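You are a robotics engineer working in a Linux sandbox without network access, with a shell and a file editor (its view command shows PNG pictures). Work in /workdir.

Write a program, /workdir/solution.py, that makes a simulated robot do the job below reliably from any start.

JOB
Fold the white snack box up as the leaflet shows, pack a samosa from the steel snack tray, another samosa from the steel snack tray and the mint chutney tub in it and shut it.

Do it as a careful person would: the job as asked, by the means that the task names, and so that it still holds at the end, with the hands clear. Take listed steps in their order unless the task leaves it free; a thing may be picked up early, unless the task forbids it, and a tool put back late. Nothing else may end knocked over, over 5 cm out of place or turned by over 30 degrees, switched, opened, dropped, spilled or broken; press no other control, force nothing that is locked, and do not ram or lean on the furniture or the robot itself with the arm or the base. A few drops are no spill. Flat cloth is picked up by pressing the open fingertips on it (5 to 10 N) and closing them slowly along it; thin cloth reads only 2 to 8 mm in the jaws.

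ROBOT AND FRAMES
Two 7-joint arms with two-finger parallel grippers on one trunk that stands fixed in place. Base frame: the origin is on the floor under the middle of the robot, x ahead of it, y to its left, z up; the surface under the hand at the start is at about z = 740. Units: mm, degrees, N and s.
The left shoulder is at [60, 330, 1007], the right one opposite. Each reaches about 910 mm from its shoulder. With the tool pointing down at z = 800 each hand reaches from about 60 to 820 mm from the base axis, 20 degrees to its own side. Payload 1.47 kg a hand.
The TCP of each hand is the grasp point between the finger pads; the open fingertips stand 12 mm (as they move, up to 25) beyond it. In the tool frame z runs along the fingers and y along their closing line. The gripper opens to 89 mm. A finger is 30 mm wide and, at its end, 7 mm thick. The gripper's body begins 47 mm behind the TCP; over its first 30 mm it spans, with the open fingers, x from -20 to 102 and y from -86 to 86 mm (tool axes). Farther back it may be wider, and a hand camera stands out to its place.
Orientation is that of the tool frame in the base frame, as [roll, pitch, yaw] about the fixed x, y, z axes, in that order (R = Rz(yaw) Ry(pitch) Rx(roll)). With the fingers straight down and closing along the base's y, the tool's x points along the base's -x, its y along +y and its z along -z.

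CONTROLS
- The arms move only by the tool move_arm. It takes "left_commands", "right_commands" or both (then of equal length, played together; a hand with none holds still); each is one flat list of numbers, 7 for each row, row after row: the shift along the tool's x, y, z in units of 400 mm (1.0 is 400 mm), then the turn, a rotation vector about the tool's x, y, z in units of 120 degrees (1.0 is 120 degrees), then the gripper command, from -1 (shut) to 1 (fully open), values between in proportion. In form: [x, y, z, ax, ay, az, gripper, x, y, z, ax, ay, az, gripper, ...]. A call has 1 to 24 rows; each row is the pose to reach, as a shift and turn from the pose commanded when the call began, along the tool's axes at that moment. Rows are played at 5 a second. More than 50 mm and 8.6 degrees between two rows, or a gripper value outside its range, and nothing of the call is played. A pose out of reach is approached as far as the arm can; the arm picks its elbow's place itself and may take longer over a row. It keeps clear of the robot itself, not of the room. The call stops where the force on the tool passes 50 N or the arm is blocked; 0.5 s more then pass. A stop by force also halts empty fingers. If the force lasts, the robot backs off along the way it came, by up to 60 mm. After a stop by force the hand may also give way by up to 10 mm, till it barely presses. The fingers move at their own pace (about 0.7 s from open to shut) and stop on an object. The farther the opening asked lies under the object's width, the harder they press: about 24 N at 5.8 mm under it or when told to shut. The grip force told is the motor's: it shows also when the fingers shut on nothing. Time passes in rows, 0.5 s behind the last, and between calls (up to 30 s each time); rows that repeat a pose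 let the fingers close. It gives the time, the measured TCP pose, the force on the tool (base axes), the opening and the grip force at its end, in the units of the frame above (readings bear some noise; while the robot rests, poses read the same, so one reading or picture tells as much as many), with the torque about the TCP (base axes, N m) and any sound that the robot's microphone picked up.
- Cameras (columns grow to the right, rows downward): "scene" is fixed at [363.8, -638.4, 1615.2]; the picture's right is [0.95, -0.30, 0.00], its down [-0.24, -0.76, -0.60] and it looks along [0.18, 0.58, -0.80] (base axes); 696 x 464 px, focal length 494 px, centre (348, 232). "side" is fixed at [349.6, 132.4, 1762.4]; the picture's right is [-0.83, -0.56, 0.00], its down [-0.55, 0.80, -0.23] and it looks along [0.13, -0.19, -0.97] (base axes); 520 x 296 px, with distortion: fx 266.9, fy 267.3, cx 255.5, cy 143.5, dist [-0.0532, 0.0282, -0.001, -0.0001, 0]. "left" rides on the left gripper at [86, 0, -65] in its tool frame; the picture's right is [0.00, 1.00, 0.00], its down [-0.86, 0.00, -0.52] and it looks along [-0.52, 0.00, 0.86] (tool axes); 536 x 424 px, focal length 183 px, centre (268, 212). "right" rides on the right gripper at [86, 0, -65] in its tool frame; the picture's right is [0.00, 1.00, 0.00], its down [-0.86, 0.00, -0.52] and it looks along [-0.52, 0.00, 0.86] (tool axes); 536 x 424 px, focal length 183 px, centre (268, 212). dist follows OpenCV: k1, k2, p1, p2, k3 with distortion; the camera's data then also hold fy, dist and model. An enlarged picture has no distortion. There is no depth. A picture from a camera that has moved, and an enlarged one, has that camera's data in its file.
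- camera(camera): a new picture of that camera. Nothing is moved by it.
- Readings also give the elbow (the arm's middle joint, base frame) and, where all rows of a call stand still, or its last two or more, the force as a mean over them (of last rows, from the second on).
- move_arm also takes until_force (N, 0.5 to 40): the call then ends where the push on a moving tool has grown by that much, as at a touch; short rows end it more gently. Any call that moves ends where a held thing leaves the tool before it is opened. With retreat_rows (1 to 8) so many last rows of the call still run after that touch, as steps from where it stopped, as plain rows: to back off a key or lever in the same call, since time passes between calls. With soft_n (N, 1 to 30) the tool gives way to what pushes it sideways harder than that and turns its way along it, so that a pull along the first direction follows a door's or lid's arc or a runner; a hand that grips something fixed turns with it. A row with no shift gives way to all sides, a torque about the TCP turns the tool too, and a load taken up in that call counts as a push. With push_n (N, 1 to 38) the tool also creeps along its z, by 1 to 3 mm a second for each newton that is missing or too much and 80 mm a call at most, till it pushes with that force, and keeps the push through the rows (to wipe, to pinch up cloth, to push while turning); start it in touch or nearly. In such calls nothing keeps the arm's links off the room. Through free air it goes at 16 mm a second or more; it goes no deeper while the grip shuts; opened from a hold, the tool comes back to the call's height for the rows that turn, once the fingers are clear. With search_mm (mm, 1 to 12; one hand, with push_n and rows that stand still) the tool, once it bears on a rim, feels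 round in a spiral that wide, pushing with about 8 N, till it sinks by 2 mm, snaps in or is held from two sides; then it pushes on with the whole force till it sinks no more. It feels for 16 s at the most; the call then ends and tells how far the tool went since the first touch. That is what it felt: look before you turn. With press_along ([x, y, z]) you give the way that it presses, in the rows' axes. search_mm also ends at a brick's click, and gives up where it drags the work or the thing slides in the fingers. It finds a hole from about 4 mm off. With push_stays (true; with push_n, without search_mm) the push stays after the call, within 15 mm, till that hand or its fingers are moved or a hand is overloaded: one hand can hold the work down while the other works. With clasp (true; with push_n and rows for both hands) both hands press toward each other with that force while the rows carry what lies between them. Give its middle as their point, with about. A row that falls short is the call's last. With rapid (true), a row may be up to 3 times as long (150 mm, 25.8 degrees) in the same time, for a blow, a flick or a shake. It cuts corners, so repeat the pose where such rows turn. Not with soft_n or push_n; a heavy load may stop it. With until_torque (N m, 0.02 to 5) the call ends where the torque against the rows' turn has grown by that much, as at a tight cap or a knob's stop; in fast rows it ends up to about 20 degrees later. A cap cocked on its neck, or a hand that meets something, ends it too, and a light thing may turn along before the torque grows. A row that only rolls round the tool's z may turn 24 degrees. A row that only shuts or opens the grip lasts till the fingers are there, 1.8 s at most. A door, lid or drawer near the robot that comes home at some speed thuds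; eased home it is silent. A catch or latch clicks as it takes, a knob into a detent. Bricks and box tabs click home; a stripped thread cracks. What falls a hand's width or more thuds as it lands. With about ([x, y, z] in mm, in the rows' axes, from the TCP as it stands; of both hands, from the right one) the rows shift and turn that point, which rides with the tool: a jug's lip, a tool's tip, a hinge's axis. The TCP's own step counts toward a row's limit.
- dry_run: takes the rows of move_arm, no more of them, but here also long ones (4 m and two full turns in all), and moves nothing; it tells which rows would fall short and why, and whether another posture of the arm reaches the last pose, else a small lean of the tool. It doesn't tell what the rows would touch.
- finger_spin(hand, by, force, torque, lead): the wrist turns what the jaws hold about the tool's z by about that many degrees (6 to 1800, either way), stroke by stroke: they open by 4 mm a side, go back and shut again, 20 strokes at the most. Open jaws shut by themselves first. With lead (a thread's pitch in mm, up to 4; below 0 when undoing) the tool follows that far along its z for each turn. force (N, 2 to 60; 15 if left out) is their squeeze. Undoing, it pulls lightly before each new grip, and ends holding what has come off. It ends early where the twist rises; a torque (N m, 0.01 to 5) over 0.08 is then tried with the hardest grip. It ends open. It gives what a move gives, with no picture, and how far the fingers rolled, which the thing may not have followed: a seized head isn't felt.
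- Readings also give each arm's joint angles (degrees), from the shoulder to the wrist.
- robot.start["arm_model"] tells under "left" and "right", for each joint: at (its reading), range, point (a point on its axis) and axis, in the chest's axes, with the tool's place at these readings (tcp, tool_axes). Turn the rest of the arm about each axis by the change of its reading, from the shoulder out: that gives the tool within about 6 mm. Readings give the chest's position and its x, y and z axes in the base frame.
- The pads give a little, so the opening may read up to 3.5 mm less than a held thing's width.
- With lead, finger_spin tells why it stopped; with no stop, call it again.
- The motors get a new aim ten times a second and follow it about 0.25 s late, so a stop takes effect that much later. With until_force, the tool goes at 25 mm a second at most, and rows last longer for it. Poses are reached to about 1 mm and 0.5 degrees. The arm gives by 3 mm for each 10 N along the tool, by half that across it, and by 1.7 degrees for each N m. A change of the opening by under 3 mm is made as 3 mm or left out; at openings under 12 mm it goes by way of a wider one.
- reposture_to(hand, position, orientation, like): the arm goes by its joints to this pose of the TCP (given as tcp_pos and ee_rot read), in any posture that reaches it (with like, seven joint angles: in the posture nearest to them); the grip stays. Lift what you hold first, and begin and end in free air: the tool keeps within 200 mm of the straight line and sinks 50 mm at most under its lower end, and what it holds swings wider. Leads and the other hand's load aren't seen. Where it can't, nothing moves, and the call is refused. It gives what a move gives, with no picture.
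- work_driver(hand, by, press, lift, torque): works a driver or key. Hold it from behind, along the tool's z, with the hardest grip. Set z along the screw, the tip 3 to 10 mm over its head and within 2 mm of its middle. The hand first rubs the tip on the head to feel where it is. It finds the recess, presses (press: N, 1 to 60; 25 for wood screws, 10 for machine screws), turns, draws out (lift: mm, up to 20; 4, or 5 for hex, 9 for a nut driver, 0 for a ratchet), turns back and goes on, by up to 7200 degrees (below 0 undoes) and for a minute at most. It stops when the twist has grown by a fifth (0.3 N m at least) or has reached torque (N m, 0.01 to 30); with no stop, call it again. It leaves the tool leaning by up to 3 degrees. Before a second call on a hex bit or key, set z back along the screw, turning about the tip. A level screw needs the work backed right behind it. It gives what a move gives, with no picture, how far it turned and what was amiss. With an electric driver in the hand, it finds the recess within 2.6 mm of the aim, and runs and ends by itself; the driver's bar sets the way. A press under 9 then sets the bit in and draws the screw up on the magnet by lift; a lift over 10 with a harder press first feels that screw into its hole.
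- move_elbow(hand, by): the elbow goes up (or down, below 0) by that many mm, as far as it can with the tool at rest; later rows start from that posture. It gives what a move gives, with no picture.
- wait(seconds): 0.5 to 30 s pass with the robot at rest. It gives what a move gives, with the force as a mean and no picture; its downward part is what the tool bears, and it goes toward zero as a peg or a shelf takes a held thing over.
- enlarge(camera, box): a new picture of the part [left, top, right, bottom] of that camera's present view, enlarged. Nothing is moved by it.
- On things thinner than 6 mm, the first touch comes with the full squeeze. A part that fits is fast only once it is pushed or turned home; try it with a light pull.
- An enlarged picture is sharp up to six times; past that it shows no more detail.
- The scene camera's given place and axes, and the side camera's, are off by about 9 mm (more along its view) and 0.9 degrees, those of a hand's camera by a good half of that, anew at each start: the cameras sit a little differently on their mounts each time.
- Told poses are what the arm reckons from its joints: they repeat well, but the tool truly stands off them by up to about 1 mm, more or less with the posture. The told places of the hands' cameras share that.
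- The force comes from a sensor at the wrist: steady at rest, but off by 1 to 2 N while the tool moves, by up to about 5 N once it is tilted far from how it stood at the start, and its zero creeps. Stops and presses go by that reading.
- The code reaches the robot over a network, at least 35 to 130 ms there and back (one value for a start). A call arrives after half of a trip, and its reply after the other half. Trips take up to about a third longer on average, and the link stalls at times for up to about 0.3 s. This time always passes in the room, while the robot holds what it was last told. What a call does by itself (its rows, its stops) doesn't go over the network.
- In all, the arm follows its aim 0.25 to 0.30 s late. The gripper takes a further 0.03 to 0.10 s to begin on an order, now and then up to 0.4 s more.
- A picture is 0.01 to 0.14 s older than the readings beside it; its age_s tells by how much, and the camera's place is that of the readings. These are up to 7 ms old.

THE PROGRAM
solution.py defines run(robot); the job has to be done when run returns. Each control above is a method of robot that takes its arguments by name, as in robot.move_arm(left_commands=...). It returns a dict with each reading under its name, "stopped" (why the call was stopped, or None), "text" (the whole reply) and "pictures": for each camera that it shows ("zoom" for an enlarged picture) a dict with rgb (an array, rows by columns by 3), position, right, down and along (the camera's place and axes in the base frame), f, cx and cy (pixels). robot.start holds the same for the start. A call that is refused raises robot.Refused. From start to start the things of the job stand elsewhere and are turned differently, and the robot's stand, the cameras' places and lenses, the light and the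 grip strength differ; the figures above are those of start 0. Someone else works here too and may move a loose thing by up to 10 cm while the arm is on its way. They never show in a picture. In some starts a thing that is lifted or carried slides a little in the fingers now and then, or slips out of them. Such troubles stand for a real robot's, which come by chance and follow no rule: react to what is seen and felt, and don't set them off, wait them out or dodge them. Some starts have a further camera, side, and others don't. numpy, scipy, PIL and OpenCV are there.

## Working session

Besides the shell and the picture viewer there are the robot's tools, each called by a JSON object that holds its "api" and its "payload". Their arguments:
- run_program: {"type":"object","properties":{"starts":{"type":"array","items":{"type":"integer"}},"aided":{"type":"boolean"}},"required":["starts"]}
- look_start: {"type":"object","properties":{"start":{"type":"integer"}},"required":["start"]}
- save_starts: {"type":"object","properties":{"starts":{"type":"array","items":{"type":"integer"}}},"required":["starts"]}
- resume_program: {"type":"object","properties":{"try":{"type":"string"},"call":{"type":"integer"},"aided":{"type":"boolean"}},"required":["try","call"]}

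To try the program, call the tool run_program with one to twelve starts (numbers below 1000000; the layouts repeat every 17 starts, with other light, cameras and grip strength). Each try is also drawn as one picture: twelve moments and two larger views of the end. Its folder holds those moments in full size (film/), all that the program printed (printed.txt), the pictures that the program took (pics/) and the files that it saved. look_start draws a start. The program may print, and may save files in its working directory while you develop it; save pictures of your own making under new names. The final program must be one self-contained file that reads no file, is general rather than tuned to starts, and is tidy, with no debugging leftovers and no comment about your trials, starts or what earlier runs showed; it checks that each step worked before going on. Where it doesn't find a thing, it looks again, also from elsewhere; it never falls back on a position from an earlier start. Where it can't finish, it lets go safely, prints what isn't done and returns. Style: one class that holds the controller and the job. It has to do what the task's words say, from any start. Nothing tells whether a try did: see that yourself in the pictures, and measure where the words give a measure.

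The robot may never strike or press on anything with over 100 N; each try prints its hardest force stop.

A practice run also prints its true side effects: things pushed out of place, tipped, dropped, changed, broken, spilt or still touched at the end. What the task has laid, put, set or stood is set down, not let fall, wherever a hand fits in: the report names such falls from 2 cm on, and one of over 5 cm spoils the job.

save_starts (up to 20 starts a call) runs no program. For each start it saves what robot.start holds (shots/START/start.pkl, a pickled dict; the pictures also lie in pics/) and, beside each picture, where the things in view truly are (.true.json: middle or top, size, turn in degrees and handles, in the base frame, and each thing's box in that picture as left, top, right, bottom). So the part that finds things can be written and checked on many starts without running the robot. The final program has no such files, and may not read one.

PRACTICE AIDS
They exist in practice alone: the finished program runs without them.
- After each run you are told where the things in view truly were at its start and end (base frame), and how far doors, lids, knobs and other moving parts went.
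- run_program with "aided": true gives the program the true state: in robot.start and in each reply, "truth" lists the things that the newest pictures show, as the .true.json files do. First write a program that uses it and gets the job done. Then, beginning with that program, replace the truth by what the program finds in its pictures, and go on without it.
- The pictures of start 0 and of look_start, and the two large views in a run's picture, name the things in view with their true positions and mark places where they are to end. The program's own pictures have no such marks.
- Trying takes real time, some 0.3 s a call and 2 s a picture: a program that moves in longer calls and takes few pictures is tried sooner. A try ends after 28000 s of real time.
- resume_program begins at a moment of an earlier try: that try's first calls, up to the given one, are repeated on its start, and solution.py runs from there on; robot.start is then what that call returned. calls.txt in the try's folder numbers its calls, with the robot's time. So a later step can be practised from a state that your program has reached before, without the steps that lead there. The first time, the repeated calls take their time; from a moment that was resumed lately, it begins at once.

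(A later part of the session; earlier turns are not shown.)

{"api": "run_program", "payload": {"starts": [136,141,145,139,143,144,148,149,152], "aided": true}}

```text
start 136: the program ran to its end; ended at 817 s after 387 calls; force stops 0; side effects: none; picture: runs/093_start136/film.png
truly, at the start (base frame, mm): white snack box middle [499.0, -129.0, 741.0], turned -158.0 degrees; samosa middle [565.0, 157.0, 756.0], turned 92.0 degrees; white snack box inside top [499.0, -130.0, 742.0], turned -158.0 degrees; samosa middle [617.0, 91.0, 756.0], turned 42.0 degrees; mint chutney tub middle [520.0, 233.0, 757.0], turned 34.0 degrees; white snack box back wall middle [539.0, -229.0, 741.0], turned to -0.0 degrees (shut 90.0, open 0.0); steel snack tray middle [571.0, 159.0, 747.0], turned 34.0 degrees; white snack box right back ear middle [424.0, -274.0, 741.0], turned to -0.0 degrees (shut 90.0, open 0.0); white snack box right side middle [384.0, -175.0, 741.0], turned to 0.0 degrees (shut 90.0, open 0.0); white snack box lid middle [577.0, -326.0, 741.0], turned to -0.0 degrees (shut 90.0, open 0.0); white snack box front wall middle [459.0, -29.0, 741.0], turned to 0.0 degrees (shut 90.0, open 0.0); white snack box left back ear middle [653.0, -182.0, 741.0], turned to 0.0 degrees (shut 90.0, open 0.0); white snack box left side middle [614.0, -83.0, 741.0], turned to -0.2 degrees (shut 90.0, open 0.0); white snack box right lid wing middle [473.0, -372.0, 741.0], turned to 0.0 degrees (shut 90.0, open 0.0); white snack box right front ear middle [345.0, -76.0, 741.0], turned to 0.0 degrees (shut 90.0, open 0.0); white snack box inner wall middle [437.0, 27.0, 741.0], turned to 0.0 degrees (shut 90.0, open 0.0)
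truly, at the end (base frame, mm): white snack box middle [461.0, -142.0, 741.0], turned -165.0 degrees; samosa middle [427.0, -177.0, 752.0], turned -106.0 degrees; white snack box inside top [462.0, -143.0, 742.0], turned -165.0 degrees; samosa middle [509.0, -145.0, 752.0], turned 15.0 degrees; mint chutney tub middle [457.0, -120.0, 754.0], turned 78.0 degrees; white snack box wall top middle [442.0, -67.0, 797.0], turned to 87.3 degrees (shut 90.0, open 0.0); white snack box lid flap middle [443.0, -73.0, 774.0], turned to 88.0 degrees (shut 90.0, open 0.0); white snack box front wall middle [441.0, -65.0, 769.0], turned to 89.5 degrees (shut 90.0, open 0.0); white snack box inner wall middle [442.0, -70.0, 770.0], turned to 91.9 degrees (shut 90.0, open 0.0); white snack box right front ear middle [377.0, -84.0, 769.0], turned to 89.6 degrees (shut 90.0, open 0.0); white snack box left front ear middle [507.0, -50.0, 769.0], turned to 89.6 degrees (shut 90.0, open 0.0); white snack box lid middle [463.0, -148.0, 797.0], turned to 91.8 degrees (shut 90.0, open 0.0); white snack box right lid wing middle [374.0, -166.0, 776.0], turned to 95.7 degrees (shut 90.0, open 0.0); white snack box left lid wing middle [549.0, -121.0, 776.0], turned to 95.8 degrees (shut 90.0, open 0.0); white snack box right side middle [368.0, -166.0, 769.0], turned to 89.4 degrees (shut 90.0, open 0.0); white snack box left side middle [554.0, -118.0, 769.0], turned to 89.4 degrees (shut 90.0, open 0.0)
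truly, parts that move: white snack box back wall turns from 90 (shut) to 0 (open) degrees: -0 at the start, -0 to 90.4 on the way, 87.9 at the end; white snack box right back ear turns from 90 (shut) to 0 (open) degrees: -0 at the start, -46.6 to 154.1 on the way, 89.5 at the end; white snack box right side turns from 90 (shut) to 0 (open) degrees: 0 at the start, 0 to 154.5 on the way, 89.4 at the end; white snack box lid turns from 90 (shut) to 0 (open) degrees: -0 at the start, -1.7 to 91.9 on the way, 91.8 at the end; white snack box front wall turns from 90 (shut) to 0 (open) degrees: 0 at the start, -0.2 to 90.6 on the way, 89.5 at the end; white snack box left back ear turns from 90 (shut) to 0 (open) degrees: 0 at the start, -45.6 to 154 on the way, 89.5 at the end; white snack box left side turns from 90 (shut) to 0 (open) degrees: -0.2 at the start, -0.2 to 154.4 on the way, 89.4 at the end; white snack box right lid wing turns from 90 (shut) to 0 (open) degrees: 0 at the start, 0 to 163.4 on the way, 95.7 at the end
The box is folded, packed and shut.
END 817.3 || front:90 top:87 inn:92 back:88 lid:92 flap:88 NS:89 NW:96 NBE:90 NFE:90 FS:89 FW:96 FBE:90 FFE:90 @461,-142,195

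start 141: the program ran to its end; ended at 912 s after 423 calls; force stops 0; side effects: none; picture: runs/093_start141/film.png
truly, at the start (base frame, mm): white snack box middle [509.0, -240.0, 741.0], turned -20.0 degrees; samosa middle [543.0, 192.0, 754.0], turned -46.0 degrees; white snack box inside top [509.0, -238.0, 742.0], turned -20.0 degrees; samosa middle [461.0, 208.0, 754.0], turned -96.0 degrees; mint chutney tub middle [627.0, 165.0, 756.0], turned -104.0 degrees; white snack box right side middle [625.0, -282.0, 741.0], turned to -0.0 degrees (shut 90.0, open 0.0); white snack box front wall middle [472.0, -341.0, 741.0], turned to -0.0 degrees (shut 90.0, open 0.0); white snack box back wall middle [545.0, -138.0, 741.0], turned to -0.0 degrees (shut 90.0, open 0.0); white snack box wall top middle [461.0, -369.0, 741.0], turned to 0.0 degrees (shut 90.0, open 0.0); white snack box right front ear middle [588.0, -382.0, 741.0], turned to -0.0 degrees (shut 90.0, open 0.0); white snack box right back ear middle [661.0, -182.0, 741.0], turned to 0.0 degrees (shut 90.0, open 0.0); white snack box left side middle [392.0, -197.0, 741.0], turned to 0.0 degrees (shut 90.0, open 0.0); white snack box inner wall middle [451.0, -397.0, 741.0], turned to 0.0 degrees (shut 90.0, open 0.0); white snack box left front ear middle [356.0, -297.0, 741.0], turned to -0.0 degrees (shut 90.0, open 0.0); white snack box left back ear middle [429.0, -97.0, 741.0], turned to 0.0 degrees (shut 90.0, open 0.0); steel snack tray middle [540.0, 187.0, 746.0], turned -104.0 degrees
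truly, at the end (base frame, mm): white snack box middle [515.0, -95.0, 741.0], turned -169.0 degrees; samosa middle [471.0, -119.0, 752.0], turned 11.0 degrees; white snack box inside top [515.0, -96.0, 742.0], turned -169.0 degrees; samosa middle [571.0, -112.0, 752.0], turned -110.0 degrees; mint chutney tub middle [511.0, -73.0, 754.0], turned -64.0 degrees; white snack box wall top middle [500.0, -19.0, 797.0], turned to 87.2 degrees (shut 90.0, open 0.0); white snack box lid flap middle [501.0, -25.0, 772.0], turned to 87.5 degrees (shut 90.0, open 0.0); white snack box front wall middle [499.0, -17.0, 769.0], turned to 89.5 degrees (shut 90.0, open 0.0); white snack box inner wall middle [500.0, -22.0, 770.0], turned to 92.0 degrees (shut 90.0, open 0.0); white snack box right front ear middle [434.0, -32.0, 769.0], turned to 89.6 degrees (shut 90.0, open 0.0); white snack box left front ear middle [565.0, -7.0, 769.0], turned to 89.6 degrees (shut 90.0, open 0.0); white snack box lid middle [516.0, -101.0, 797.0], turned to 92.4 degrees (shut 90.0, open 0.0); white snack box left lid wing middle [604.0, -80.0, 775.0], turned to 95.5 degrees (shut 90.0, open 0.0); white snack box right lid wing middle [426.0, -114.0, 775.0], turned to 94.9 degrees (shut 90.0, open 0.0); white snack box left side middle [609.0, -77.0, 769.0], turned to 90.4 degrees (shut 90.0, open 0.0); white snack box right side middle [420.0, -114.0, 769.0], turned to 89.6 degrees (shut 90.0, open 0.0)
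truly, parts that move: white snack box right side turns from 90 (shut) to 0 (open) degrees: -0 at the start, -0.1 to 154.4 on the way, 89.6 at the end; white snack box front wall turns from 90 (shut) to 0 (open) degrees: -0 at the start, -0.1 to 90.6 on the way, 89.5 at the end; white snack box back wall turns from 90 (shut) to 0 (open) degrees: -0 at the start, -0 to 90.4 on the way, 87.9 at the end; white snack box wall top turns from 90 (shut) to 0 (open) degrees: 0 at the start, 0 to 90.8 on the way, 87.2 at the end; white snack box right front ear turns from 90 (shut) to 0 (open) degrees: -0 at the start, -46.5 to 154.1 on the way, 89.6 at the end; white snack box right back ear turns from 90 (shut) to 0 (open) degrees: 0 at the start, -46.5 to 156 on the way, 89.5 at the end; white snack box left side turns from 90 (shut) to 0 (open) degrees: 0 at the start, -0.1 to 155.6 on the way, 90.4 at the end; white snack box inner wall turns from 90 (shut) to 0 (open) degrees: 0 at the start, 0 to 138.6 on the way, 92 at the end
The box is folded, packed and shut.
END 912.4 || front:90 top:87 inn:92 back:88 lid:92 flap:88 NS:90 NW:95 NBE:90 NFE:90 FS:90 FW:96 FBE:90 FFE:90 @515,-95,551

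start 145: the program ran to its end; ended at 877 s after 395 calls; force stops 0; side effects: none; picture: runs/093_start145/film.png
truly, at the start (base frame, mm): white snack box middle [550.0, -69.0, 741.0], turned 152.0 degrees; samosa middle [470.0, 167.0, 756.0], turned -78.0 degrees; white snack box inside top [549.0, -70.0, 742.0], turned 152.0 degrees; samosa middle [553.0, 178.0, 756.0], turned -28.0 degrees; mint chutney tub middle [642.0, 178.0, 757.0], turned -86.0 degrees; white snack box right back ear middle [391.0, -105.0, 741.0], turned to 0.0 degrees (shut 90.0, open 0.0); white snack box back wall middle [499.0, -164.0, 741.0], turned to -0.0 degrees (shut 90.0, open 0.0); white snack box right side middle [440.0, -11.0, 741.0], turned to 0.1 degrees (shut 90.0, open 0.0); white snack box right lid wing middle [348.0, -205.0, 741.0], turned to 0.0 degrees (shut 90.0, open 0.0); white snack box lid middle [450.0, -256.0, 741.0], turned to 0.0 degrees (shut 90.0, open 0.0); white snack box right front ear middle [491.0, 83.0, 741.0], turned to 0.0 degrees (shut 90.0, open 0.0); white snack box front wall middle [601.0, 26.0, 741.0], turned to -0.1 degrees (shut 90.0, open 0.0); white snack box left back ear middle [609.0, -221.0, 741.0], turned to -0.0 degrees (shut 90.0, open 0.0); white snack box left side middle [659.0, -127.0, 741.0], turned to -0.0 degrees (shut 90.0, open 0.0); white snack box wall top middle [615.0, 53.0, 741.0], turned to -0.0 degrees (shut 90.0, open 0.0); white snack box left lid wing middle [550.0, -313.0, 741.0], turned to -0.0 degrees (shut 90.0, open 0.0)
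truly, at the end (base frame, mm): white snack box middle [490.0, -113.0, 741.0], turned -166.0 degrees; samosa middle [447.0, -137.0, 752.0], turned 14.0 degrees; white snack box inside top [490.0, -114.0, 742.0], turned -166.0 degrees; samosa middle [544.0, -125.0, 752.0], turned -106.0 degrees; mint chutney tub middle [484.0, -91.0, 754.0], turned -57.0 degrees; white snack box wall top middle [471.0, -38.0, 797.0], turned to 87.5 degrees (shut 90.0, open 0.0); white snack box lid flap middle [472.0, -44.0, 773.0], turned to 87.8 degrees (shut 90.0, open 0.0); white snack box front wall middle [470.0, -36.0, 769.0], turned to 89.5 degrees (shut 90.0, open 0.0); white snack box inner wall middle [472.0, -41.0, 770.0], turned to 91.8 degrees (shut 90.0, open 0.0); white snack box left front ear middle [535.0, -22.0, 768.0], turned to 89.6 degrees (shut 90.0, open 0.0); white snack box right front ear middle [406.0, -55.0, 769.0], turned to 89.6 degrees (shut 90.0, open 0.0); white snack box lid middle [491.0, -118.0, 797.0], turned to 92.1 degrees (shut 90.0, open 0.0); white snack box left lid wing middle [578.0, -92.0, 775.0], turned to 95.4 degrees (shut 90.0, open 0.0); white snack box right lid wing middle [403.0, -137.0, 775.0], turned to 95.9 degrees (shut 90.0, open 0.0); white snack box left side middle [583.0, -90.0, 769.0], turned to 91.2 degrees (shut 90.0, open 0.0); white snack box right side middle [397.0, -137.0, 769.0], turned to 89.4 degrees (shut 90.0, open 0.0)
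truly, parts that move: white snack box right back ear turns from 90 (shut) to 0 (open) degrees: 0 at the start, -45.8 to 154.5 on the way, 89.5 at the end; white snack box back wall turns from 90 (shut) to 0 (open) degrees: -0 at the start, -0 to 90.4 on the way, 87.9 at the end; white snack box right side turns from 90 (shut) to 0 (open) degrees: 0.1 at the start, -0 to 154.3 on the way, 89.4 at the end; white snack box right lid wing turns from 90 (shut) to 0 (open) degrees: 0 at the start, 0 to 163.8 on the way, 95.9 at the end; white snack box lid turns from 90 (shut) to 0 (open) degrees: 0 at the start, -1.6 to 92.2 on the way, 92.1 at the end; white snack box right front ear turns from 90 (shut) to 0 (open) degrees: 0 at the start, -45.9 to 153.8 on the way, 89.6 at the end; white snack box front wall turns from 90 (shut) to 0 (open) degrees: -0.1 at the start, -0.1 to 90.6 on the way, 89.5 at the end; white snack box left back ear turns from 90 (shut) to 0 (open) degrees: -0 at the start, -42.3 to 153.2 on the way, 88.4 at the end
The box is folded, packed and shut.
END 876.6 || front:90 top:88 inn:92 back:88 lid:92 flap:88 NS:89 NW:96 NBE:90 NFE:90 FS:91 FW:95 FBE:88 FFE:90 @490,-113,194

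start 139: the program ran to its end; ended at 799 s after 373 calls; force stops 0; side effects: none; picture: runs/093_start139/film.png
truly, at the start (base frame, mm): white snack box middle [382.0, -186.0, 741.0], turned -174.0 degrees; samosa middle [564.0, 197.0, 754.0], turned 92.0 degrees; white snack box inside top [382.0, -187.0, 742.0], turned -174.0 degrees; samosa middle [615.0, 130.0, 754.0], turned 42.0 degrees; mint chutney tub middle [520.0, 274.0, 756.0], turned 34.0 degrees; steel snack tray middle [570.0, 199.0, 746.0], turned 34.0 degrees; white snack box left front ear middle [494.0, -67.0, 741.0], turned to -0.0 degrees (shut 90.0, open 0.0); white snack box left side middle [506.0, -173.0, 741.0], turned to 0.0 degrees (shut 90.0, open 0.0); white snack box front wall middle [371.0, -79.0, 741.0], turned to -0.0 degrees (shut 90.0, open 0.0); white snack box wall top middle [368.0, -49.0, 741.0], turned to -0.0 degrees (shut 90.0, open 0.0); white snack box inner wall middle [364.0, -19.0, 741.0], turned to -0.0 degrees (shut 90.0, open 0.0); white snack box left back ear middle [517.0, -279.0, 741.0], turned to 0.0 degrees (shut 90.0, open 0.0); white snack box back wall middle [394.0, -293.0, 741.0], turned to -0.0 degrees (shut 90.0, open 0.0); snack box leaflet middle [708.0, -205.0, 873.0], turned -101.0 degrees; white snack box right front ear middle [248.0, -93.0, 741.0], turned to -0.0 degrees (shut 90.0, open 0.0); white snack box right side middle [259.0, -199.0, 741.0], turned to -0.0 degrees (shut 90.0, open 0.0)
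truly, at the end (base frame, mm): white snack box middle [394.0, -177.0, 741.0], turned -176.0 degrees; samosa middle [342.0, -205.0, 752.0], turned 122.0 degrees; white snack box inside top [394.0, -178.0, 742.0], turned -176.0 degrees; samosa middle [440.0, -190.0, 752.0], turned 3.0 degrees; white snack box wall top middle [390.0, -100.0, 797.0], turned to 87.6 degrees (shut 90.0, open 0.0); white snack box lid flap middle [390.0, -106.0, 774.0], turned to 88.0 degrees (shut 90.0, open 0.0); white snack box front wall middle [389.0, -97.0, 769.0], turned to 89.5 degrees (shut 90.0, open 0.0); white snack box inner wall middle [390.0, -102.0, 770.0], turned to 91.7 degrees (shut 90.0, open 0.0); white snack box left front ear middle [456.0, -96.0, 769.0], turned to 89.6 degrees (shut 90.0, open 0.0); white snack box lid middle [395.0, -183.0, 797.0], turned to 91.9 degrees (shut 90.0, open 0.0); white snack box left lid wing middle [485.0, -173.0, 775.0], turned to 95.4 degrees (shut 90.0, open 0.0); white snack box right lid wing middle [304.0, -184.0, 775.0], turned to 95.5 degrees (shut 90.0, open 0.0); white snack box left side middle [490.0, -171.0, 769.0], turned to 89.8 degrees (shut 90.0, open 0.0); white snack box right side middle [298.0, -183.0, 769.0], turned to 89.7 degrees (shut 90.0, open 0.0); white snack box back wall middle [399.0, -258.0, 769.0], turned to 87.9 degrees (shut 90.0, open 0.0); white snack box left back ear middle [466.0, -250.0, 769.0], turned to 89.5 degrees (shut 90.0, open 0.0)
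truly, parts that move: white snack box left front ear turns from 90 (shut) to 0 (open) degrees: -0 at the start, -51.6 to 153.7 on the way, 89.6 at the end; white snack box left side turns from 90 (shut) to 0 (open) degrees: 0 at the start, 0 to 155.8 on the way, 89.8 at the end; white snack box front wall turns from 90 (shut) to 0 (open) degrees: -0 at the start, -0.1 to 90.6 on the way, 89.5 at the end; white snack box wall top turns from 90 (shut) to 0 (open) degrees: -0 at the start, -0 to 91.3 on the way, 87.6 at the end; white snack box inner wall turns from 90 (shut) to 0 (open) degrees: -0 at the start, -0 to 140.9 on the way, 91.7 at the end; white snack box left back ear turns from 90 (shut) to 0 (open) degrees: 0 at the start, -51.6 to 153.3 on the way, 89.5 at the end; white snack box back wall turns from 90 (shut) to 0 (open) degrees: -0 at the start, -0.1 to 90.4 on the way, 87.9 at the end; white snack box right front ear turns from 90 (shut) to 0 (open) degrees: -0 at the start, -48.9 to 153.9 on the way, 89.6 at the end
The box is folded, packed and shut.
END 799.4 || front:90 top:88 inn:92 back:88 lid:92 flap:88 NS:90 NW:96 NBE:90 NFE:90 FS:90 FW:95 FBE:90 FFE:90 @394,-177,184

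start 143: the program ran to its end; ended at 820 s after 373 calls; force stops 0; side effects: none; picture: runs/093_start143/film.png
truly, at the start (base frame, mm): white snack box middle [461.0, -237.0, 741.0], turned 173.0 degrees; samosa middle [590.0, 116.0, 754.0], turned -46.0 degrees; white snack box inside top [461.0, -238.0, 742.0], turned 173.0 degrees; samosa middle [507.0, 131.0, 754.0], turned -96.0 degrees; mint chutney tub middle [674.0, 90.0, 756.0], turned -104.0 degrees; white snack box right side middle [338.0, -221.0, 741.0], turned to -0.0 degrees (shut 90.0, open 0.0); steel snack tray middle [587.0, 111.0, 746.0], turned -104.0 degrees; white snack box front wall middle [475.0, -130.0, 741.0], turned to -0.0 degrees (shut 90.0, open 0.0); white snack box right front ear middle [352.0, -115.0, 741.0], turned to -0.0 degrees (shut 90.0, open 0.0); white snack box wall top middle [479.0, -100.0, 741.0], turned to -0.0 degrees (shut 90.0, open 0.0); white snack box back wall middle [447.0, -343.0, 741.0], turned to -0.0 degrees (shut 90.0, open 0.0); white snack box right back ear middle [324.0, -326.0, 741.0], turned to 0.0 degrees (shut 90.0, open 0.0); white snack box inner wall middle [483.0, -70.0, 741.0], turned to -0.0 degrees (shut 90.0, open 0.0); white snack box left side middle [584.0, -253.0, 741.0], turned to 0.0 degrees (shut 90.0, open 0.0); white snack box left front ear middle [598.0, -147.0, 741.0], turned to -0.0 degrees (shut 90.0, open 0.0); white snack box left back ear middle [570.0, -358.0, 741.0], turned to 0.0 degrees (shut 90.0, open 0.0)
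truly, at the end (base frame, mm): white snack box middle [402.0, -176.0, 741.0], turned -178.0 degrees; samosa middle [352.0, -192.0, 752.0], turned 1.0 degrees; white snack box inside top [402.0, -177.0, 742.0], turned -178.0 degrees; samosa middle [453.0, -200.0, 752.0], turned -119.0 degrees; mint chutney tub middle [400.0, -152.0, 754.0], turned -87.0 degrees; white snack box wall top middle [399.0, -98.0, 797.0], turned to 87.5 degrees (shut 90.0, open 0.0); white snack box lid flap middle [399.0, -105.0, 774.0], turned to 88.0 degrees (shut 90.0, open 0.0); white snack box front wall middle [399.0, -96.0, 769.0], turned to 89.5 degrees (shut 90.0, open 0.0); white snack box inner wall middle [399.0, -101.0, 770.0], turned to 91.8 degrees (shut 90.0, open 0.0); white snack box right front ear middle [332.0, -101.0, 769.0], turned to 89.6 degrees (shut 90.0, open 0.0); white snack box left front ear middle [466.0, -96.0, 769.0], turned to 89.6 degrees (shut 90.0, open 0.0); white snack box lid middle [402.0, -181.0, 797.0], turned to 91.8 degrees (shut 90.0, open 0.0); white snack box right lid wing middle [312.0, -181.0, 776.0], turned to 95.9 degrees (shut 90.0, open 0.0); white snack box left lid wing middle [492.0, -174.0, 776.0], turned to 95.9 degrees (shut 90.0, open 0.0); white snack box right side middle [306.0, -179.0, 769.0], turned to 89.4 degrees (shut 90.0, open 0.0); white snack box left side middle [498.0, -172.0, 769.0], turned to 89.4 degrees (shut 90.0, open 0.0)
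truly, parts that move: white snack box right side turns from 90 (shut) to 0 (open) degrees: -0 at the start, -0 to 154.8 on the way, 89.4 at the end; white snack box front wall turns from 90 (shut) to 0 (open) degrees: -0 at the start, -0.1 to 90.6 on the way, 89.5 at the end; white snack box right front ear turns from 90 (shut) to 0 (open) degrees: -0 at the start, -48 to 154.3 on the way, 89.6 at the end; white snack box wall top turns from 90 (shut) to 0 (open) degrees: -0 at the start, -0 to 90.8 on the way, 87.5 at the end; white snack box back wall turns from 90 (shut) to 0 (open) degrees: -0 at the start, -0 to 90.4 on the way, 87.9 at the end; white snack box right back ear turns from 90 (shut) to 0 (open) degrees: 0 at the start, -48 to 155.5 on the way, 89.5 at the end; white snack box inner wall turns from 90 (shut) to 0 (open) degrees: -0 at the start, -0 to 136.9 on the way, 91.8 at the end; white snack box left side turns from 90 (shut) to 0 (open) degrees: 0 at the start, 0 to 155 on the way, 89.4 at the end
The box is folded, packed and shut.
END 819.8 || front:90 top:88 inn:92 back:88 lid:92 flap:88 NS:89 NW:96 NBE:90 NFE:90 FS:89 FW:96 FBE:90 FFE:90 @402,-176,182

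start 144: the program ran to its end; ended at 791 s after 363 calls; force stops 0; side effects: none; picture: runs/093_start144/film.png
truly, at the start (base frame, mm): white snack box middle [407.0, -139.0, 741.0], turned 172.0 degrees; samosa middle [629.0, 284.0, 754.0], turned -180.0 degrees; white snack box inside top [407.0, -140.0, 742.0], turned 172.0 degrees; samosa middle [623.0, 200.0, 754.0], turned -130.0 degrees; mint chutney tub middle [605.0, 113.0, 756.0], turned 172.0 degrees; white snack box front wall middle [422.0, -32.0, 741.0], turned to -0.0 degrees (shut 90.0, open 0.0); white snack box left side middle [530.0, -155.0, 741.0], turned to 0.0 degrees (shut 90.0, open 0.0); white snack box wall top middle [426.0, -2.0, 741.0], turned to -0.0 degrees (shut 90.0, open 0.0); white snack box left front ear middle [544.0, -50.0, 741.0], turned to -0.0 degrees (shut 90.0, open 0.0); white snack box inner wall middle [430.0, 28.0, 741.0], turned to -0.0 degrees (shut 90.0, open 0.0); white snack box back wall middle [393.0, -246.0, 741.0], turned to -0.0 degrees (shut 90.0, open 0.0); white snack box left back ear middle [516.0, -261.0, 741.0], turned to 0.0 degrees (shut 90.0, open 0.0); white snack box right side middle [284.0, -122.0, 741.0], turned to 0.0 degrees (shut 90.0, open 0.0); white snack box right front ear middle [299.0, -17.0, 741.0], turned to -0.0 degrees (shut 90.0, open 0.0); white snack box right back ear middle [270.0, -228.0, 741.0], turned to 0.0 degrees (shut 90.0, open 0.0); roti cloth middle [506.0, 531.0, 753.0], its own corners [[430.0, 536.0, 741.0], [506.0, 578.0, 741.0], [632.0, 582.0, 741.0], [519.0, 480.0, 741.0]], 30% lying open
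truly, at the end (base frame, mm): white snack box middle [426.0, -129.0, 741.0], turned -179.0 degrees; samosa middle [372.0, -153.0, 752.0], turned 121.0 degrees; white snack box inside top [426.0, -130.0, 742.0], turned -179.0 degrees; samosa middle [477.0, -152.0, 752.0], turned -119.0 degrees; mint chutney tub middle [425.0, -103.0, 754.0], turned -127.0 degrees; white snack box wall top middle [425.0, -51.0, 797.0], turned to 87.7 degrees (shut 90.0, open 0.0); white snack box lid flap middle [425.0, -58.0, 773.0], turned to 87.9 degrees (shut 90.0, open 0.0); white snack box front wall middle [425.0, -49.0, 769.0], turned to 89.5 degrees (shut 90.0, open 0.0); white snack box inner wall middle [425.0, -54.0, 770.0], turned to 91.5 degrees (shut 90.0, open 0.0); white snack box left front ear middle [491.0, -50.0, 769.0], turned to 89.6 degrees (shut 90.0, open 0.0); white snack box right front ear middle [358.0, -53.0, 769.0], turned to 89.6 degrees (shut 90.0, open 0.0); white snack box lid middle [426.0, -134.0, 797.0], turned to 92.0 degrees (shut 90.0, open 0.0); white snack box left lid wing middle [517.0, -129.0, 775.0], turned to 94.9 degrees (shut 90.0, open 0.0); white snack box left side middle [522.0, -127.0, 769.0], turned to 89.6 degrees (shut 90.0, open 0.0); white snack box right side middle [330.0, -131.0, 769.0], turned to 89.6 degrees (shut 90.0, open 0.0); white snack box back wall middle [427.0, -210.0, 769.0], turned to 87.9 degrees (shut 90.0, open 0.0)
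truly, parts that move: white snack box front wall turns from 90 (shut) to 0 (open) degrees: -0 at the start, -0.1 to 90.6 on the way, 89.5 at the end; white snack box left side turns from 90 (shut) to 0 (open) degrees: 0 at the start, 0 to 152.9 on the way, 89.6 at the end; white snack box wall top turns from 90 (shut) to 0 (open) degrees: -0 at the start, -0 to 91.2 on the way, 87.7 at the end; white snack box left front ear turns from 90 (shut) to 0 (open) degrees: -0 at the start, -39.6 to 152.9 on the way, 89.6 at the end; white snack box inner wall turns from 90 (shut) to 0 (open) degrees: -0 at the start, -0 to 135.6 on the way, 91.5 at the end; white snack box back wall turns from 90 (shut) to 0 (open) degrees: -0 at the start, -0 to 90.4 on the way, 87.9 at the end; white snack box left back ear turns from 90 (shut) to 0 (open) degrees: 0 at the start, -39.5 to 153.9 on the way, 89.5 at the end; white snack box right side turns from 90 (shut) to 0 (open) degrees: 0 at the start, 0 to 154.5 on the way, 89.6 at the end
The box is folded, packed and shut.
END 791.2 || front:90 top:88 inn:92 back:88 lid:92 flap:88 NS:90 NW:96 NBE:90 NFE:90 FS:90 FW:95 FBE:90 FFE:90 @426,-129,181

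start 148: the program ran to its end; ended at 829 s after 368 calls; force stops 0; side effects: none; picture: runs/093_start148/film.png
truly, at the start (base frame, mm): white snack box middle [493.0, -145.0, 741.0], turned 151.0 degrees; samosa middle [585.0, 330.0, 754.0], turned -171.0 degrees; white snack box inside top [492.0, -146.0, 742.0], turned 151.0 degrees; samosa middle [592.0, 247.0, 754.0], turned -121.0 degrees; mint chutney tub middle [588.0, 158.0, 756.0], turned -179.0 degrees; white snack box right side middle [384.0, -85.0, 741.0], turned to 0.0 degrees (shut 90.0, open 0.0); white snack box right front ear middle [436.0, 8.0, 741.0], turned to -0.0 degrees (shut 90.0, open 0.0); white snack box front wall middle [545.0, -51.0, 741.0], turned to -0.0 degrees (shut 90.0, open 0.0); white snack box wall top middle [559.0, -24.0, 741.0], turned to -0.0 degrees (shut 90.0, open 0.0); white snack box inner wall middle [574.0, 2.0, 741.0], turned to -0.0 degrees (shut 90.0, open 0.0); white snack box right back ear middle [333.0, -178.0, 741.0], turned to 0.0 degrees (shut 90.0, open 0.0); white snack box back wall middle [441.0, -239.0, 741.0], turned to -0.0 degrees (shut 90.0, open 0.0); white snack box left side middle [601.0, -205.0, 741.0], turned to -0.0 degrees (shut 90.0, open 0.0); white snack box left front ear middle [652.0, -111.0, 741.0], turned to -0.0 degrees (shut 90.0, open 0.0); white snack box left back ear middle [549.0, -298.0, 741.0], turned to 0.0 degrees (shut 90.0, open 0.0); white snack box right lid wing middle [288.0, -278.0, 741.0], turned to 0.0 degrees (shut 90.0, open 0.0)
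truly, at the end (base frame, mm): white snack box middle [471.0, -121.0, 741.0], turned 177.0 degrees; samosa middle [417.0, -143.0, 752.0], turned 117.0 degrees; white snack box inside top [471.0, -122.0, 742.0], turned 177.0 degrees; samosa middle [519.0, -147.0, 752.0], turned -123.0 degrees; mint chutney tub middle [472.0, -96.0, 754.0], turned -122.0 degrees; white snack box wall top middle [475.0, -43.0, 797.0], turned to 87.5 degrees (shut 90.0, open 0.0); white snack box lid flap middle [475.0, -50.0, 773.0], turned to 87.7 degrees (shut 90.0, open 0.0); white snack box front wall middle [475.0, -41.0, 769.0], turned to 89.5 degrees (shut 90.0, open 0.0); white snack box inner wall middle [475.0, -46.0, 770.0], turned to 91.8 degrees (shut 90.0, open 0.0); white snack box right front ear middle [409.0, -40.0, 769.0], turned to 89.6 degrees (shut 90.0, open 0.0); white snack box left front ear middle [542.0, -47.0, 769.0], turned to 89.6 degrees (shut 90.0, open 0.0); white snack box lid middle [471.0, -126.0, 797.0], turned to 92.2 degrees (shut 90.0, open 0.0); white snack box right lid wing middle [381.0, -118.0, 775.0], turned to 95.6 degrees (shut 90.0, open 0.0); white snack box left lid wing middle [562.0, -127.0, 775.0], turned to 95.2 degrees (shut 90.0, open 0.0); white snack box right side middle [375.0, -116.0, 769.0], turned to 89.9 degrees (shut 90.0, open 0.0); white snack box left side middle [567.0, -126.0, 769.0], turned to 90.1 degrees (shut 90.0, open 0.0)
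truly, parts that move: white snack box right side turns from 90 (shut) to 0 (open) degrees: 0 at the start, 0 to 154.1 on the way, 89.9 at the end; white snack box right front ear turns from 90 (shut) to 0 (open) degrees: -0 at the start, -44.9 to 153.7 on the way, 89.6 at the end; white snack box front wall turns from 90 (shut) to 0 (open) degrees: -0 at the start, -0.1 to 90.6 on the way, 89.5 at the end; white snack box wall top turns from 90 (shut) to 0 (open) degrees: -0 at the start, -0 to 91.1 on the way, 87.5 at the end; white snack box inner wall turns from 90 (shut) to 0 (open) degrees: -0 at the start, -0 to 137.5 on the way, 91.8 at the end; white snack box right back ear turns from 90 (shut) to 0 (open) degrees: 0 at the start, -44.8 to 153.1 on the way, 89.5 at the end; white snack box back wall turns from 90 (shut) to 0 (open) degrees: -0 at the start, -0 to 90.4 on the way, 87.9 at the end; white snack box left side turns from 90 (shut) to 0 (open) degrees: -0 at the start, -0 to 154.2 on the way, 90.1 at the end
The box is folded, packed and shut.
END 828.6 || front:90 top:88 inn:92 back:88 lid:92 flap:88 NS:90 NW:96 NBE:90 NFE:90 FS:90 FW:95 FBE:90 FFE:90 @471,-121,177

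start 149: the program ran to its end; ended at 798 s after 381 calls; force stops 0; side effects: none; picture: runs/093_start149/film.png
truly, at the start (base frame, mm): white snack box middle [415.0, -154.0, 741.0], turned 164.0 degrees; samosa middle [432.0, 256.0, 754.0], turned -129.0 degrees; white snack box inside top [415.0, -155.0, 742.0], turned 164.0 degrees; samosa middle [492.0, 198.0, 754.0], turned -79.0 degrees; mint chutney tub middle [548.0, 129.0, 756.0], turned -137.0 degrees; steel snack tray middle [487.0, 195.0, 746.0], turned -137.0 degrees; white snack box left side middle [534.0, -189.0, 741.0], turned to 0.0 degrees (shut 90.0, open 0.0); white snack box left back ear middle [503.0, -291.0, 741.0], turned to 0.0 degrees (shut 90.0, open 0.0); white snack box back wall middle [384.0, -257.0, 741.0], turned to -0.0 degrees (shut 90.0, open 0.0); white snack box left front ear middle [564.0, -87.0, 741.0], turned to -0.0 degrees (shut 90.0, open 0.0); white snack box left lid wing middle [464.0, -393.0, 741.0], turned to 0.0 degrees (shut 90.0, open 0.0); white snack box inner wall middle [462.0, 7.0, 741.0], turned to -0.0 degrees (shut 90.0, open 0.0); white snack box front wall middle [445.0, -50.0, 741.0], turned to -0.0 degrees (shut 90.0, open 0.0); snack box leaflet middle [782.0, -132.0, 873.0], turned -100.0 degrees; white snack box lid middle [355.0, -357.0, 741.0], turned to -0.0 degrees (shut 90.0, open 0.0); white snack box wall top middle [454.0, -21.0, 741.0], turned to -0.0 degrees (shut 90.0, open 0.0)
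truly, at the end (base frame, mm): white snack box middle [430.0, -147.0, 741.0], turned 177.0 degrees; samosa middle [386.0, -169.0, 752.0], turned -123.0 degrees; white snack box inside top [430.0, -148.0, 742.0], turned 177.0 degrees; samosa middle [479.0, -174.0, 752.0], turned -123.0 degrees; mint chutney tub middle [430.0, -122.0, 754.0], turned -124.0 degrees; white snack box wall top middle [434.0, -69.0, 797.0], turned to 87.6 degrees (shut 90.0, open 0.0); white snack box lid flap middle [434.0, -76.0, 773.0], turned to 87.8 degrees (shut 90.0, open 0.0); white snack box front wall middle [434.0, -67.0, 769.0], turned to 89.5 degrees (shut 90.0, open 0.0); white snack box inner wall middle [434.0, -72.0, 770.0], turned to 91.6 degrees (shut 90.0, open 0.0); white snack box left front ear middle [500.0, -72.0, 769.0], turned to 89.6 degrees (shut 90.0, open 0.0); white snack box right front ear middle [367.0, -67.0, 769.0], turned to 89.6 degrees (shut 90.0, open 0.0); white snack box lid middle [430.0, -152.0, 797.0], turned to 92.0 degrees (shut 90.0, open 0.0); white snack box left lid wing middle [521.0, -153.0, 775.0], turned to 95.1 degrees (shut 90.0, open 0.0); white snack box right lid wing middle [340.0, -144.0, 775.0], turned to 95.3 degrees (shut 90.0, open 0.0); white snack box left side middle [526.0, -151.0, 769.0], turned to 90.4 degrees (shut 90.0, open 0.0); white snack box right side middle [335.0, -143.0, 769.0], turned to 90.2 degrees (shut 90.0, open 0.0)
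truly, parts that move: white snack box left side turns from 90 (shut) to 0 (open) degrees: 0 at the start, 0 to 152.4 on the way, 90.4 at the end; white snack box left back ear turns from 90 (shut) to 0 (open) degrees: 0 at the start, -37 to 154.1 on the way, 89.5 at the end; white snack box back wall turns from 90 (shut) to 0 (open) degrees: -0 at the start, -0.2 to 90.4 on the way, 87.9 at the end; white snack box left front ear turns from 90 (shut) to 0 (open) degrees: -0 at the start, -37.1 to 153.7 on the way, 89.6 at the end; white snack box left lid wing turns from 90 (shut) to 0 (open) degrees: 0 at the start, 0 to 163 on the way, 95.1 at the end; white snack box inner wall turns from 90 (shut) to 0 (open) degrees: -0 at the start, -0 to 139.7 on the way, 91.6 at the end; white snack box front wall turns from 90 (shut) to 0 (open) degrees: -0 at the start, -0.1 to 90.6 on the way, 89.5 at the end; white snack box lid turns from 90 (shut) to 0 (open) degrees: -0 at the start, -1.7 to 92.3 on the way, 92 at the end
The box is folded, packed and shut.
END 798.0 || front:90 top:88 inn:92 back:88 lid:92 flap:88 NS:90 NW:95 NBE:90 NFE:90 FS:90 FW:95 FBE:90 FFE:90 @430,-147,177

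start 152: the program ran to its end; ended at 815 s after 368 calls; force stops 0; side effects: none; picture: runs/093_start152/film.png
truly, at the start (base frame, mm): white snack box middle [473.0, -171.0, 741.0], turned 171.0 degrees; samosa middle [618.0, 134.0, 754.0], turned 166.0 degrees; white snack box inside top [473.0, -172.0, 742.0], turned 171.0 degrees; samosa middle [696.0, 164.0, 754.0], turned 116.0 degrees; mint chutney tub middle [532.0, 111.0, 756.0], turned 108.0 degrees; steel snack tray middle [618.0, 140.0, 746.0], turned 108.0 degrees; white snack box right side middle [350.0, -153.0, 741.0], turned to -0.0 degrees (shut 90.0, open 0.0); white snack box back wall middle [457.0, -278.0, 741.0], turned to -0.0 degrees (shut 90.0, open 0.0); white snack box right back ear middle [335.0, -258.0, 741.0], turned to 0.0 degrees (shut 90.0, open 0.0); white snack box front wall middle [489.0, -65.0, 741.0], turned to -0.0 degrees (shut 90.0, open 0.0); white snack box right front ear middle [366.0, -47.0, 741.0], turned to -0.0 degrees (shut 90.0, open 0.0); roti cloth middle [506.0, 481.0, 753.0], its own corners [[430.0, 486.0, 741.0], [506.0, 528.0, 741.0], [632.0, 532.0, 741.0], [519.0, 431.0, 741.0]], 30% lying open; white snack box inner wall middle [498.0, -5.0, 741.0], turned to 0.0 degrees (shut 90.0, open 0.0); white snack box wall top middle [494.0, -35.0, 741.0], turned to 0.0 degrees (shut 90.0, open 0.0); white snack box left side middle [596.0, -190.0, 741.0], turned to 0.0 degrees (shut 90.0, open 0.0); white snack box left back ear middle [579.0, -295.0, 741.0], turned to 0.0 degrees (shut 90.0, open 0.0)
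truly, at the end (base frame, mm): white snack box middle [431.0, -163.0, 741.0], turned 178.0 degrees; samosa middle [377.0, -186.0, 752.0], turned 116.0 degrees; white snack box inside top [431.0, -164.0, 742.0], turned 178.0 degrees; samosa middle [476.0, -177.0, 752.0], turned -2.0 degrees; mint chutney tub middle [431.0, -139.0, 754.0], turned 121.0 degrees; white snack box wall top middle [434.0, -85.0, 797.0], turned to 88.1 degrees (shut 90.0, open 0.0); white snack box lid flap middle [433.0, -91.0, 774.0], turned to 88.1 degrees (shut 90.0, open 0.0); white snack box front wall middle [434.0, -83.0, 769.0], turned to 89.5 degrees (shut 90.0, open 0.0); white snack box inner wall middle [433.0, -88.0, 770.0], turned to 91.2 degrees (shut 90.0, open 0.0); white snack box left front ear middle [500.0, -87.0, 769.0], turned to 89.6 degrees (shut 90.0, open 0.0); white snack box right front ear middle [367.0, -83.0, 769.0], turned to 89.6 degrees (shut 90.0, open 0.0); white snack box lid middle [431.0, -168.0, 798.0], turned to 91.7 degrees (shut 90.0, open 0.0); white snack box left lid wing middle [522.0, -167.0, 776.0], turned to 95.8 degrees (shut 90.0, open 0.0); white snack box right lid wing middle [341.0, -162.0, 776.0], turned to 95.8 degrees (shut 90.0, open 0.0); white snack box left side middle [527.0, -165.0, 769.0], turned to 90.1 degrees (shut 90.0, open 0.0); white snack box right side middle [336.0, -160.0, 769.0], turned to 90.2 degrees (shut 90.0, open 0.0)
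truly, parts that move: white snack box right side turns from 90 (shut) to 0 (open) degrees: -0 at the start, -0 to 154.3 on the way, 90.2 at the end; white snack box back wall turns from 90 (shut) to 0 (open) degrees: -0 at the start, -0.1 to 90.4 on the way, 87.9 at the end; white snack box right back ear turns from 90 (shut) to 0 (open) degrees: 0 at the start, -45.8 to 154.3 on the way, 89.5 at the end; white snack box front wall turns from 90 (shut) to 0 (open) degrees: -0 at the start, -0.1 to 90.6 on the way, 89.5 at the end; white snack box right front ear turns from 90 (shut) to 0 (open) degrees: -0 at the start, -45.9 to 154.6 on the way, 89.6 at the end; white snack box inner wall turns from 90 (shut) to 0 (open) degrees: 0 at the start, 0 to 138.2 on the way, 91.2 at the end; white snack box wall top turns from 90 (shut) to 0 (open) degrees: 0 at the start, 0 to 92.2 on the way, 88.1 at the end; white snack box left side turns from 90 (shut) to 0 (open) degrees: 0 at the start, 0 to 155.3 on the way, 90.1 at the end
The box is folded, packed and shut.
END 814.9 || front:90 top:88 inn:91 back:88 lid:92 flap:88 NS:90 NW:96 NBE:90 NFE:90 FS:90 FW:96 FBE:90 FFE:90 @431,-163,178
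```

```bash
cd /workdir; ls; wc -l src/*; cat dev/mk2.sh; python3 dev/summ.py '093_*' | head -80
```

```text
dev
pics
runs
shots
solution.py
src
src_v1
src_v2
start0
t_geo.py
t_list.py
tile.py
v
    4 src/end.py
  236 src/p1.py
  197 src/p2.py
  166 src/p3.py
  211 src/p4.py
  230 src/p5.py
  278 src/p6.py
  177 src/p7.py
 1499 total
cd /workdir; cat src/p[1-9].py "$@" > solution.py; python3 -c "import ast;ast.parse(open('solution.py').read())"
start136 drags 5 pull 0 pry 6 bends 0 ears 4 lock 3 picks 3 looks 5 Fswing 2 FAILED 0 maxerr [1.4 1.7 0.8] heard ['click, click '] NS:89(-0) FS:91(+0) flap:86(-2) FW:96(+0) NW:96(+0) NS:89(+4)
start139 drags 2 pull 0 pry 8 bends 1 ears 4 lock 3 picks 3 looks 3 Fswing 3 FAILED 0 maxerr [5.  4.  0.6] heard ['click, click '] NS:90(-1) FS:92(+1) FS:89(+1) flap:85(-2) FW:96(+1) NW:96(+0) NS:90(+7) FS:90(-5) FW:96(+5) flap:88(-15)
start141 drags 11 pull 0 pry 6 bends 1 ears 4 lock 3 picks 3 looks 4 Fswing 2 FAILED 0 maxerr [5.3 1.9 0.8] heard ['click, click '] NS:89(-0) FS:92(+0) FS:89(+0) flap:86(-2) FW:96(+1) NW:95(+1) NS:90(+7) FS:90(-5) flap:88(-4)
start143 drags 2 pull 0 pry 7 bends 1 ears 4 lock 3 picks 3 looks 4 Fswing 2 FAILED 0 maxerr [1.8 5.2 0.6] heard ['click, click '] NS:90(-0) FS:92(+0) FS:88(-0) flap:86(-2) FW:96(+0) NW:96(+0) NS:89(+4) flap:88(-14)
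start144 drags 4 pull 0 pry 6 bends 0 ears 4 lock 3 picks 3 looks 3 Fswing 4 FAILED 0 maxerr [5.7 3.9 0.5] heard ['click, click '] NS:90(+0) FS:91(-0) flap:85(-2) FW:95(+1) NW:96(+0) NS:90(+8) FS:90(-6) FW:95(+4) NW:96(-6) FW:95(-6) NW:96(-7) FW:95(-6) flap:88(-13) NW:96(-6) FW:95(-6)
start145 drags 6 pull 0 pry 7 bends 0 ears 4 lock 3 picks 3 looks 4 Fswing 2 FAILED 1 maxerr [5.6 5.8 0.5] heard ['click, click '] NS:90(+0) FS:91(-1) flap:84(-2) FW:96(+1) NW:96(+1) NS:89(+7) flap:88(-14)
start148 drags 2 pull 0 pry 8 bends 0 ears 4 lock 3 picks 3 looks 3 Fswing 2 FAILED 0 maxerr [4.  3.6 0.6] heard ['click, click '] NS:91(+0) FS:91(+0) flap:85(-2) FW:95(+1) NW:96(+1) NS:90(+7) NW:96(-4) NW:96(-4) FW:95(-7) flap:88(-14) NW:96(-4)
start149 drags 4 pull 0 pry 7 bends 0 ears 4 lock 3 picks 3 looks 4 Fswing 3 FAILED 0 maxerr [3.7 4.7 0.6] heard ['click, click '] NS:90(+0) FS:90(-2) flap:85(-2) FW:95(+1) NW:96(+0) NS:90(+6) NW:95(-4) NW:95(-4) flap:88(-14) NW:95(-4)
start152 drags 2 pull 0 pry 7 bends 1 ears 4 lock 3 picks 3 looks 4 Fswing 2 FAILED 0 maxerr [2.4 4.8 0.5] heard ['click, click '] NS:90(-0) FS:92(+0) FS:89(-0) flap:86(-2) FW:96(+0) NW:96(+0) NS:90(+5)
```

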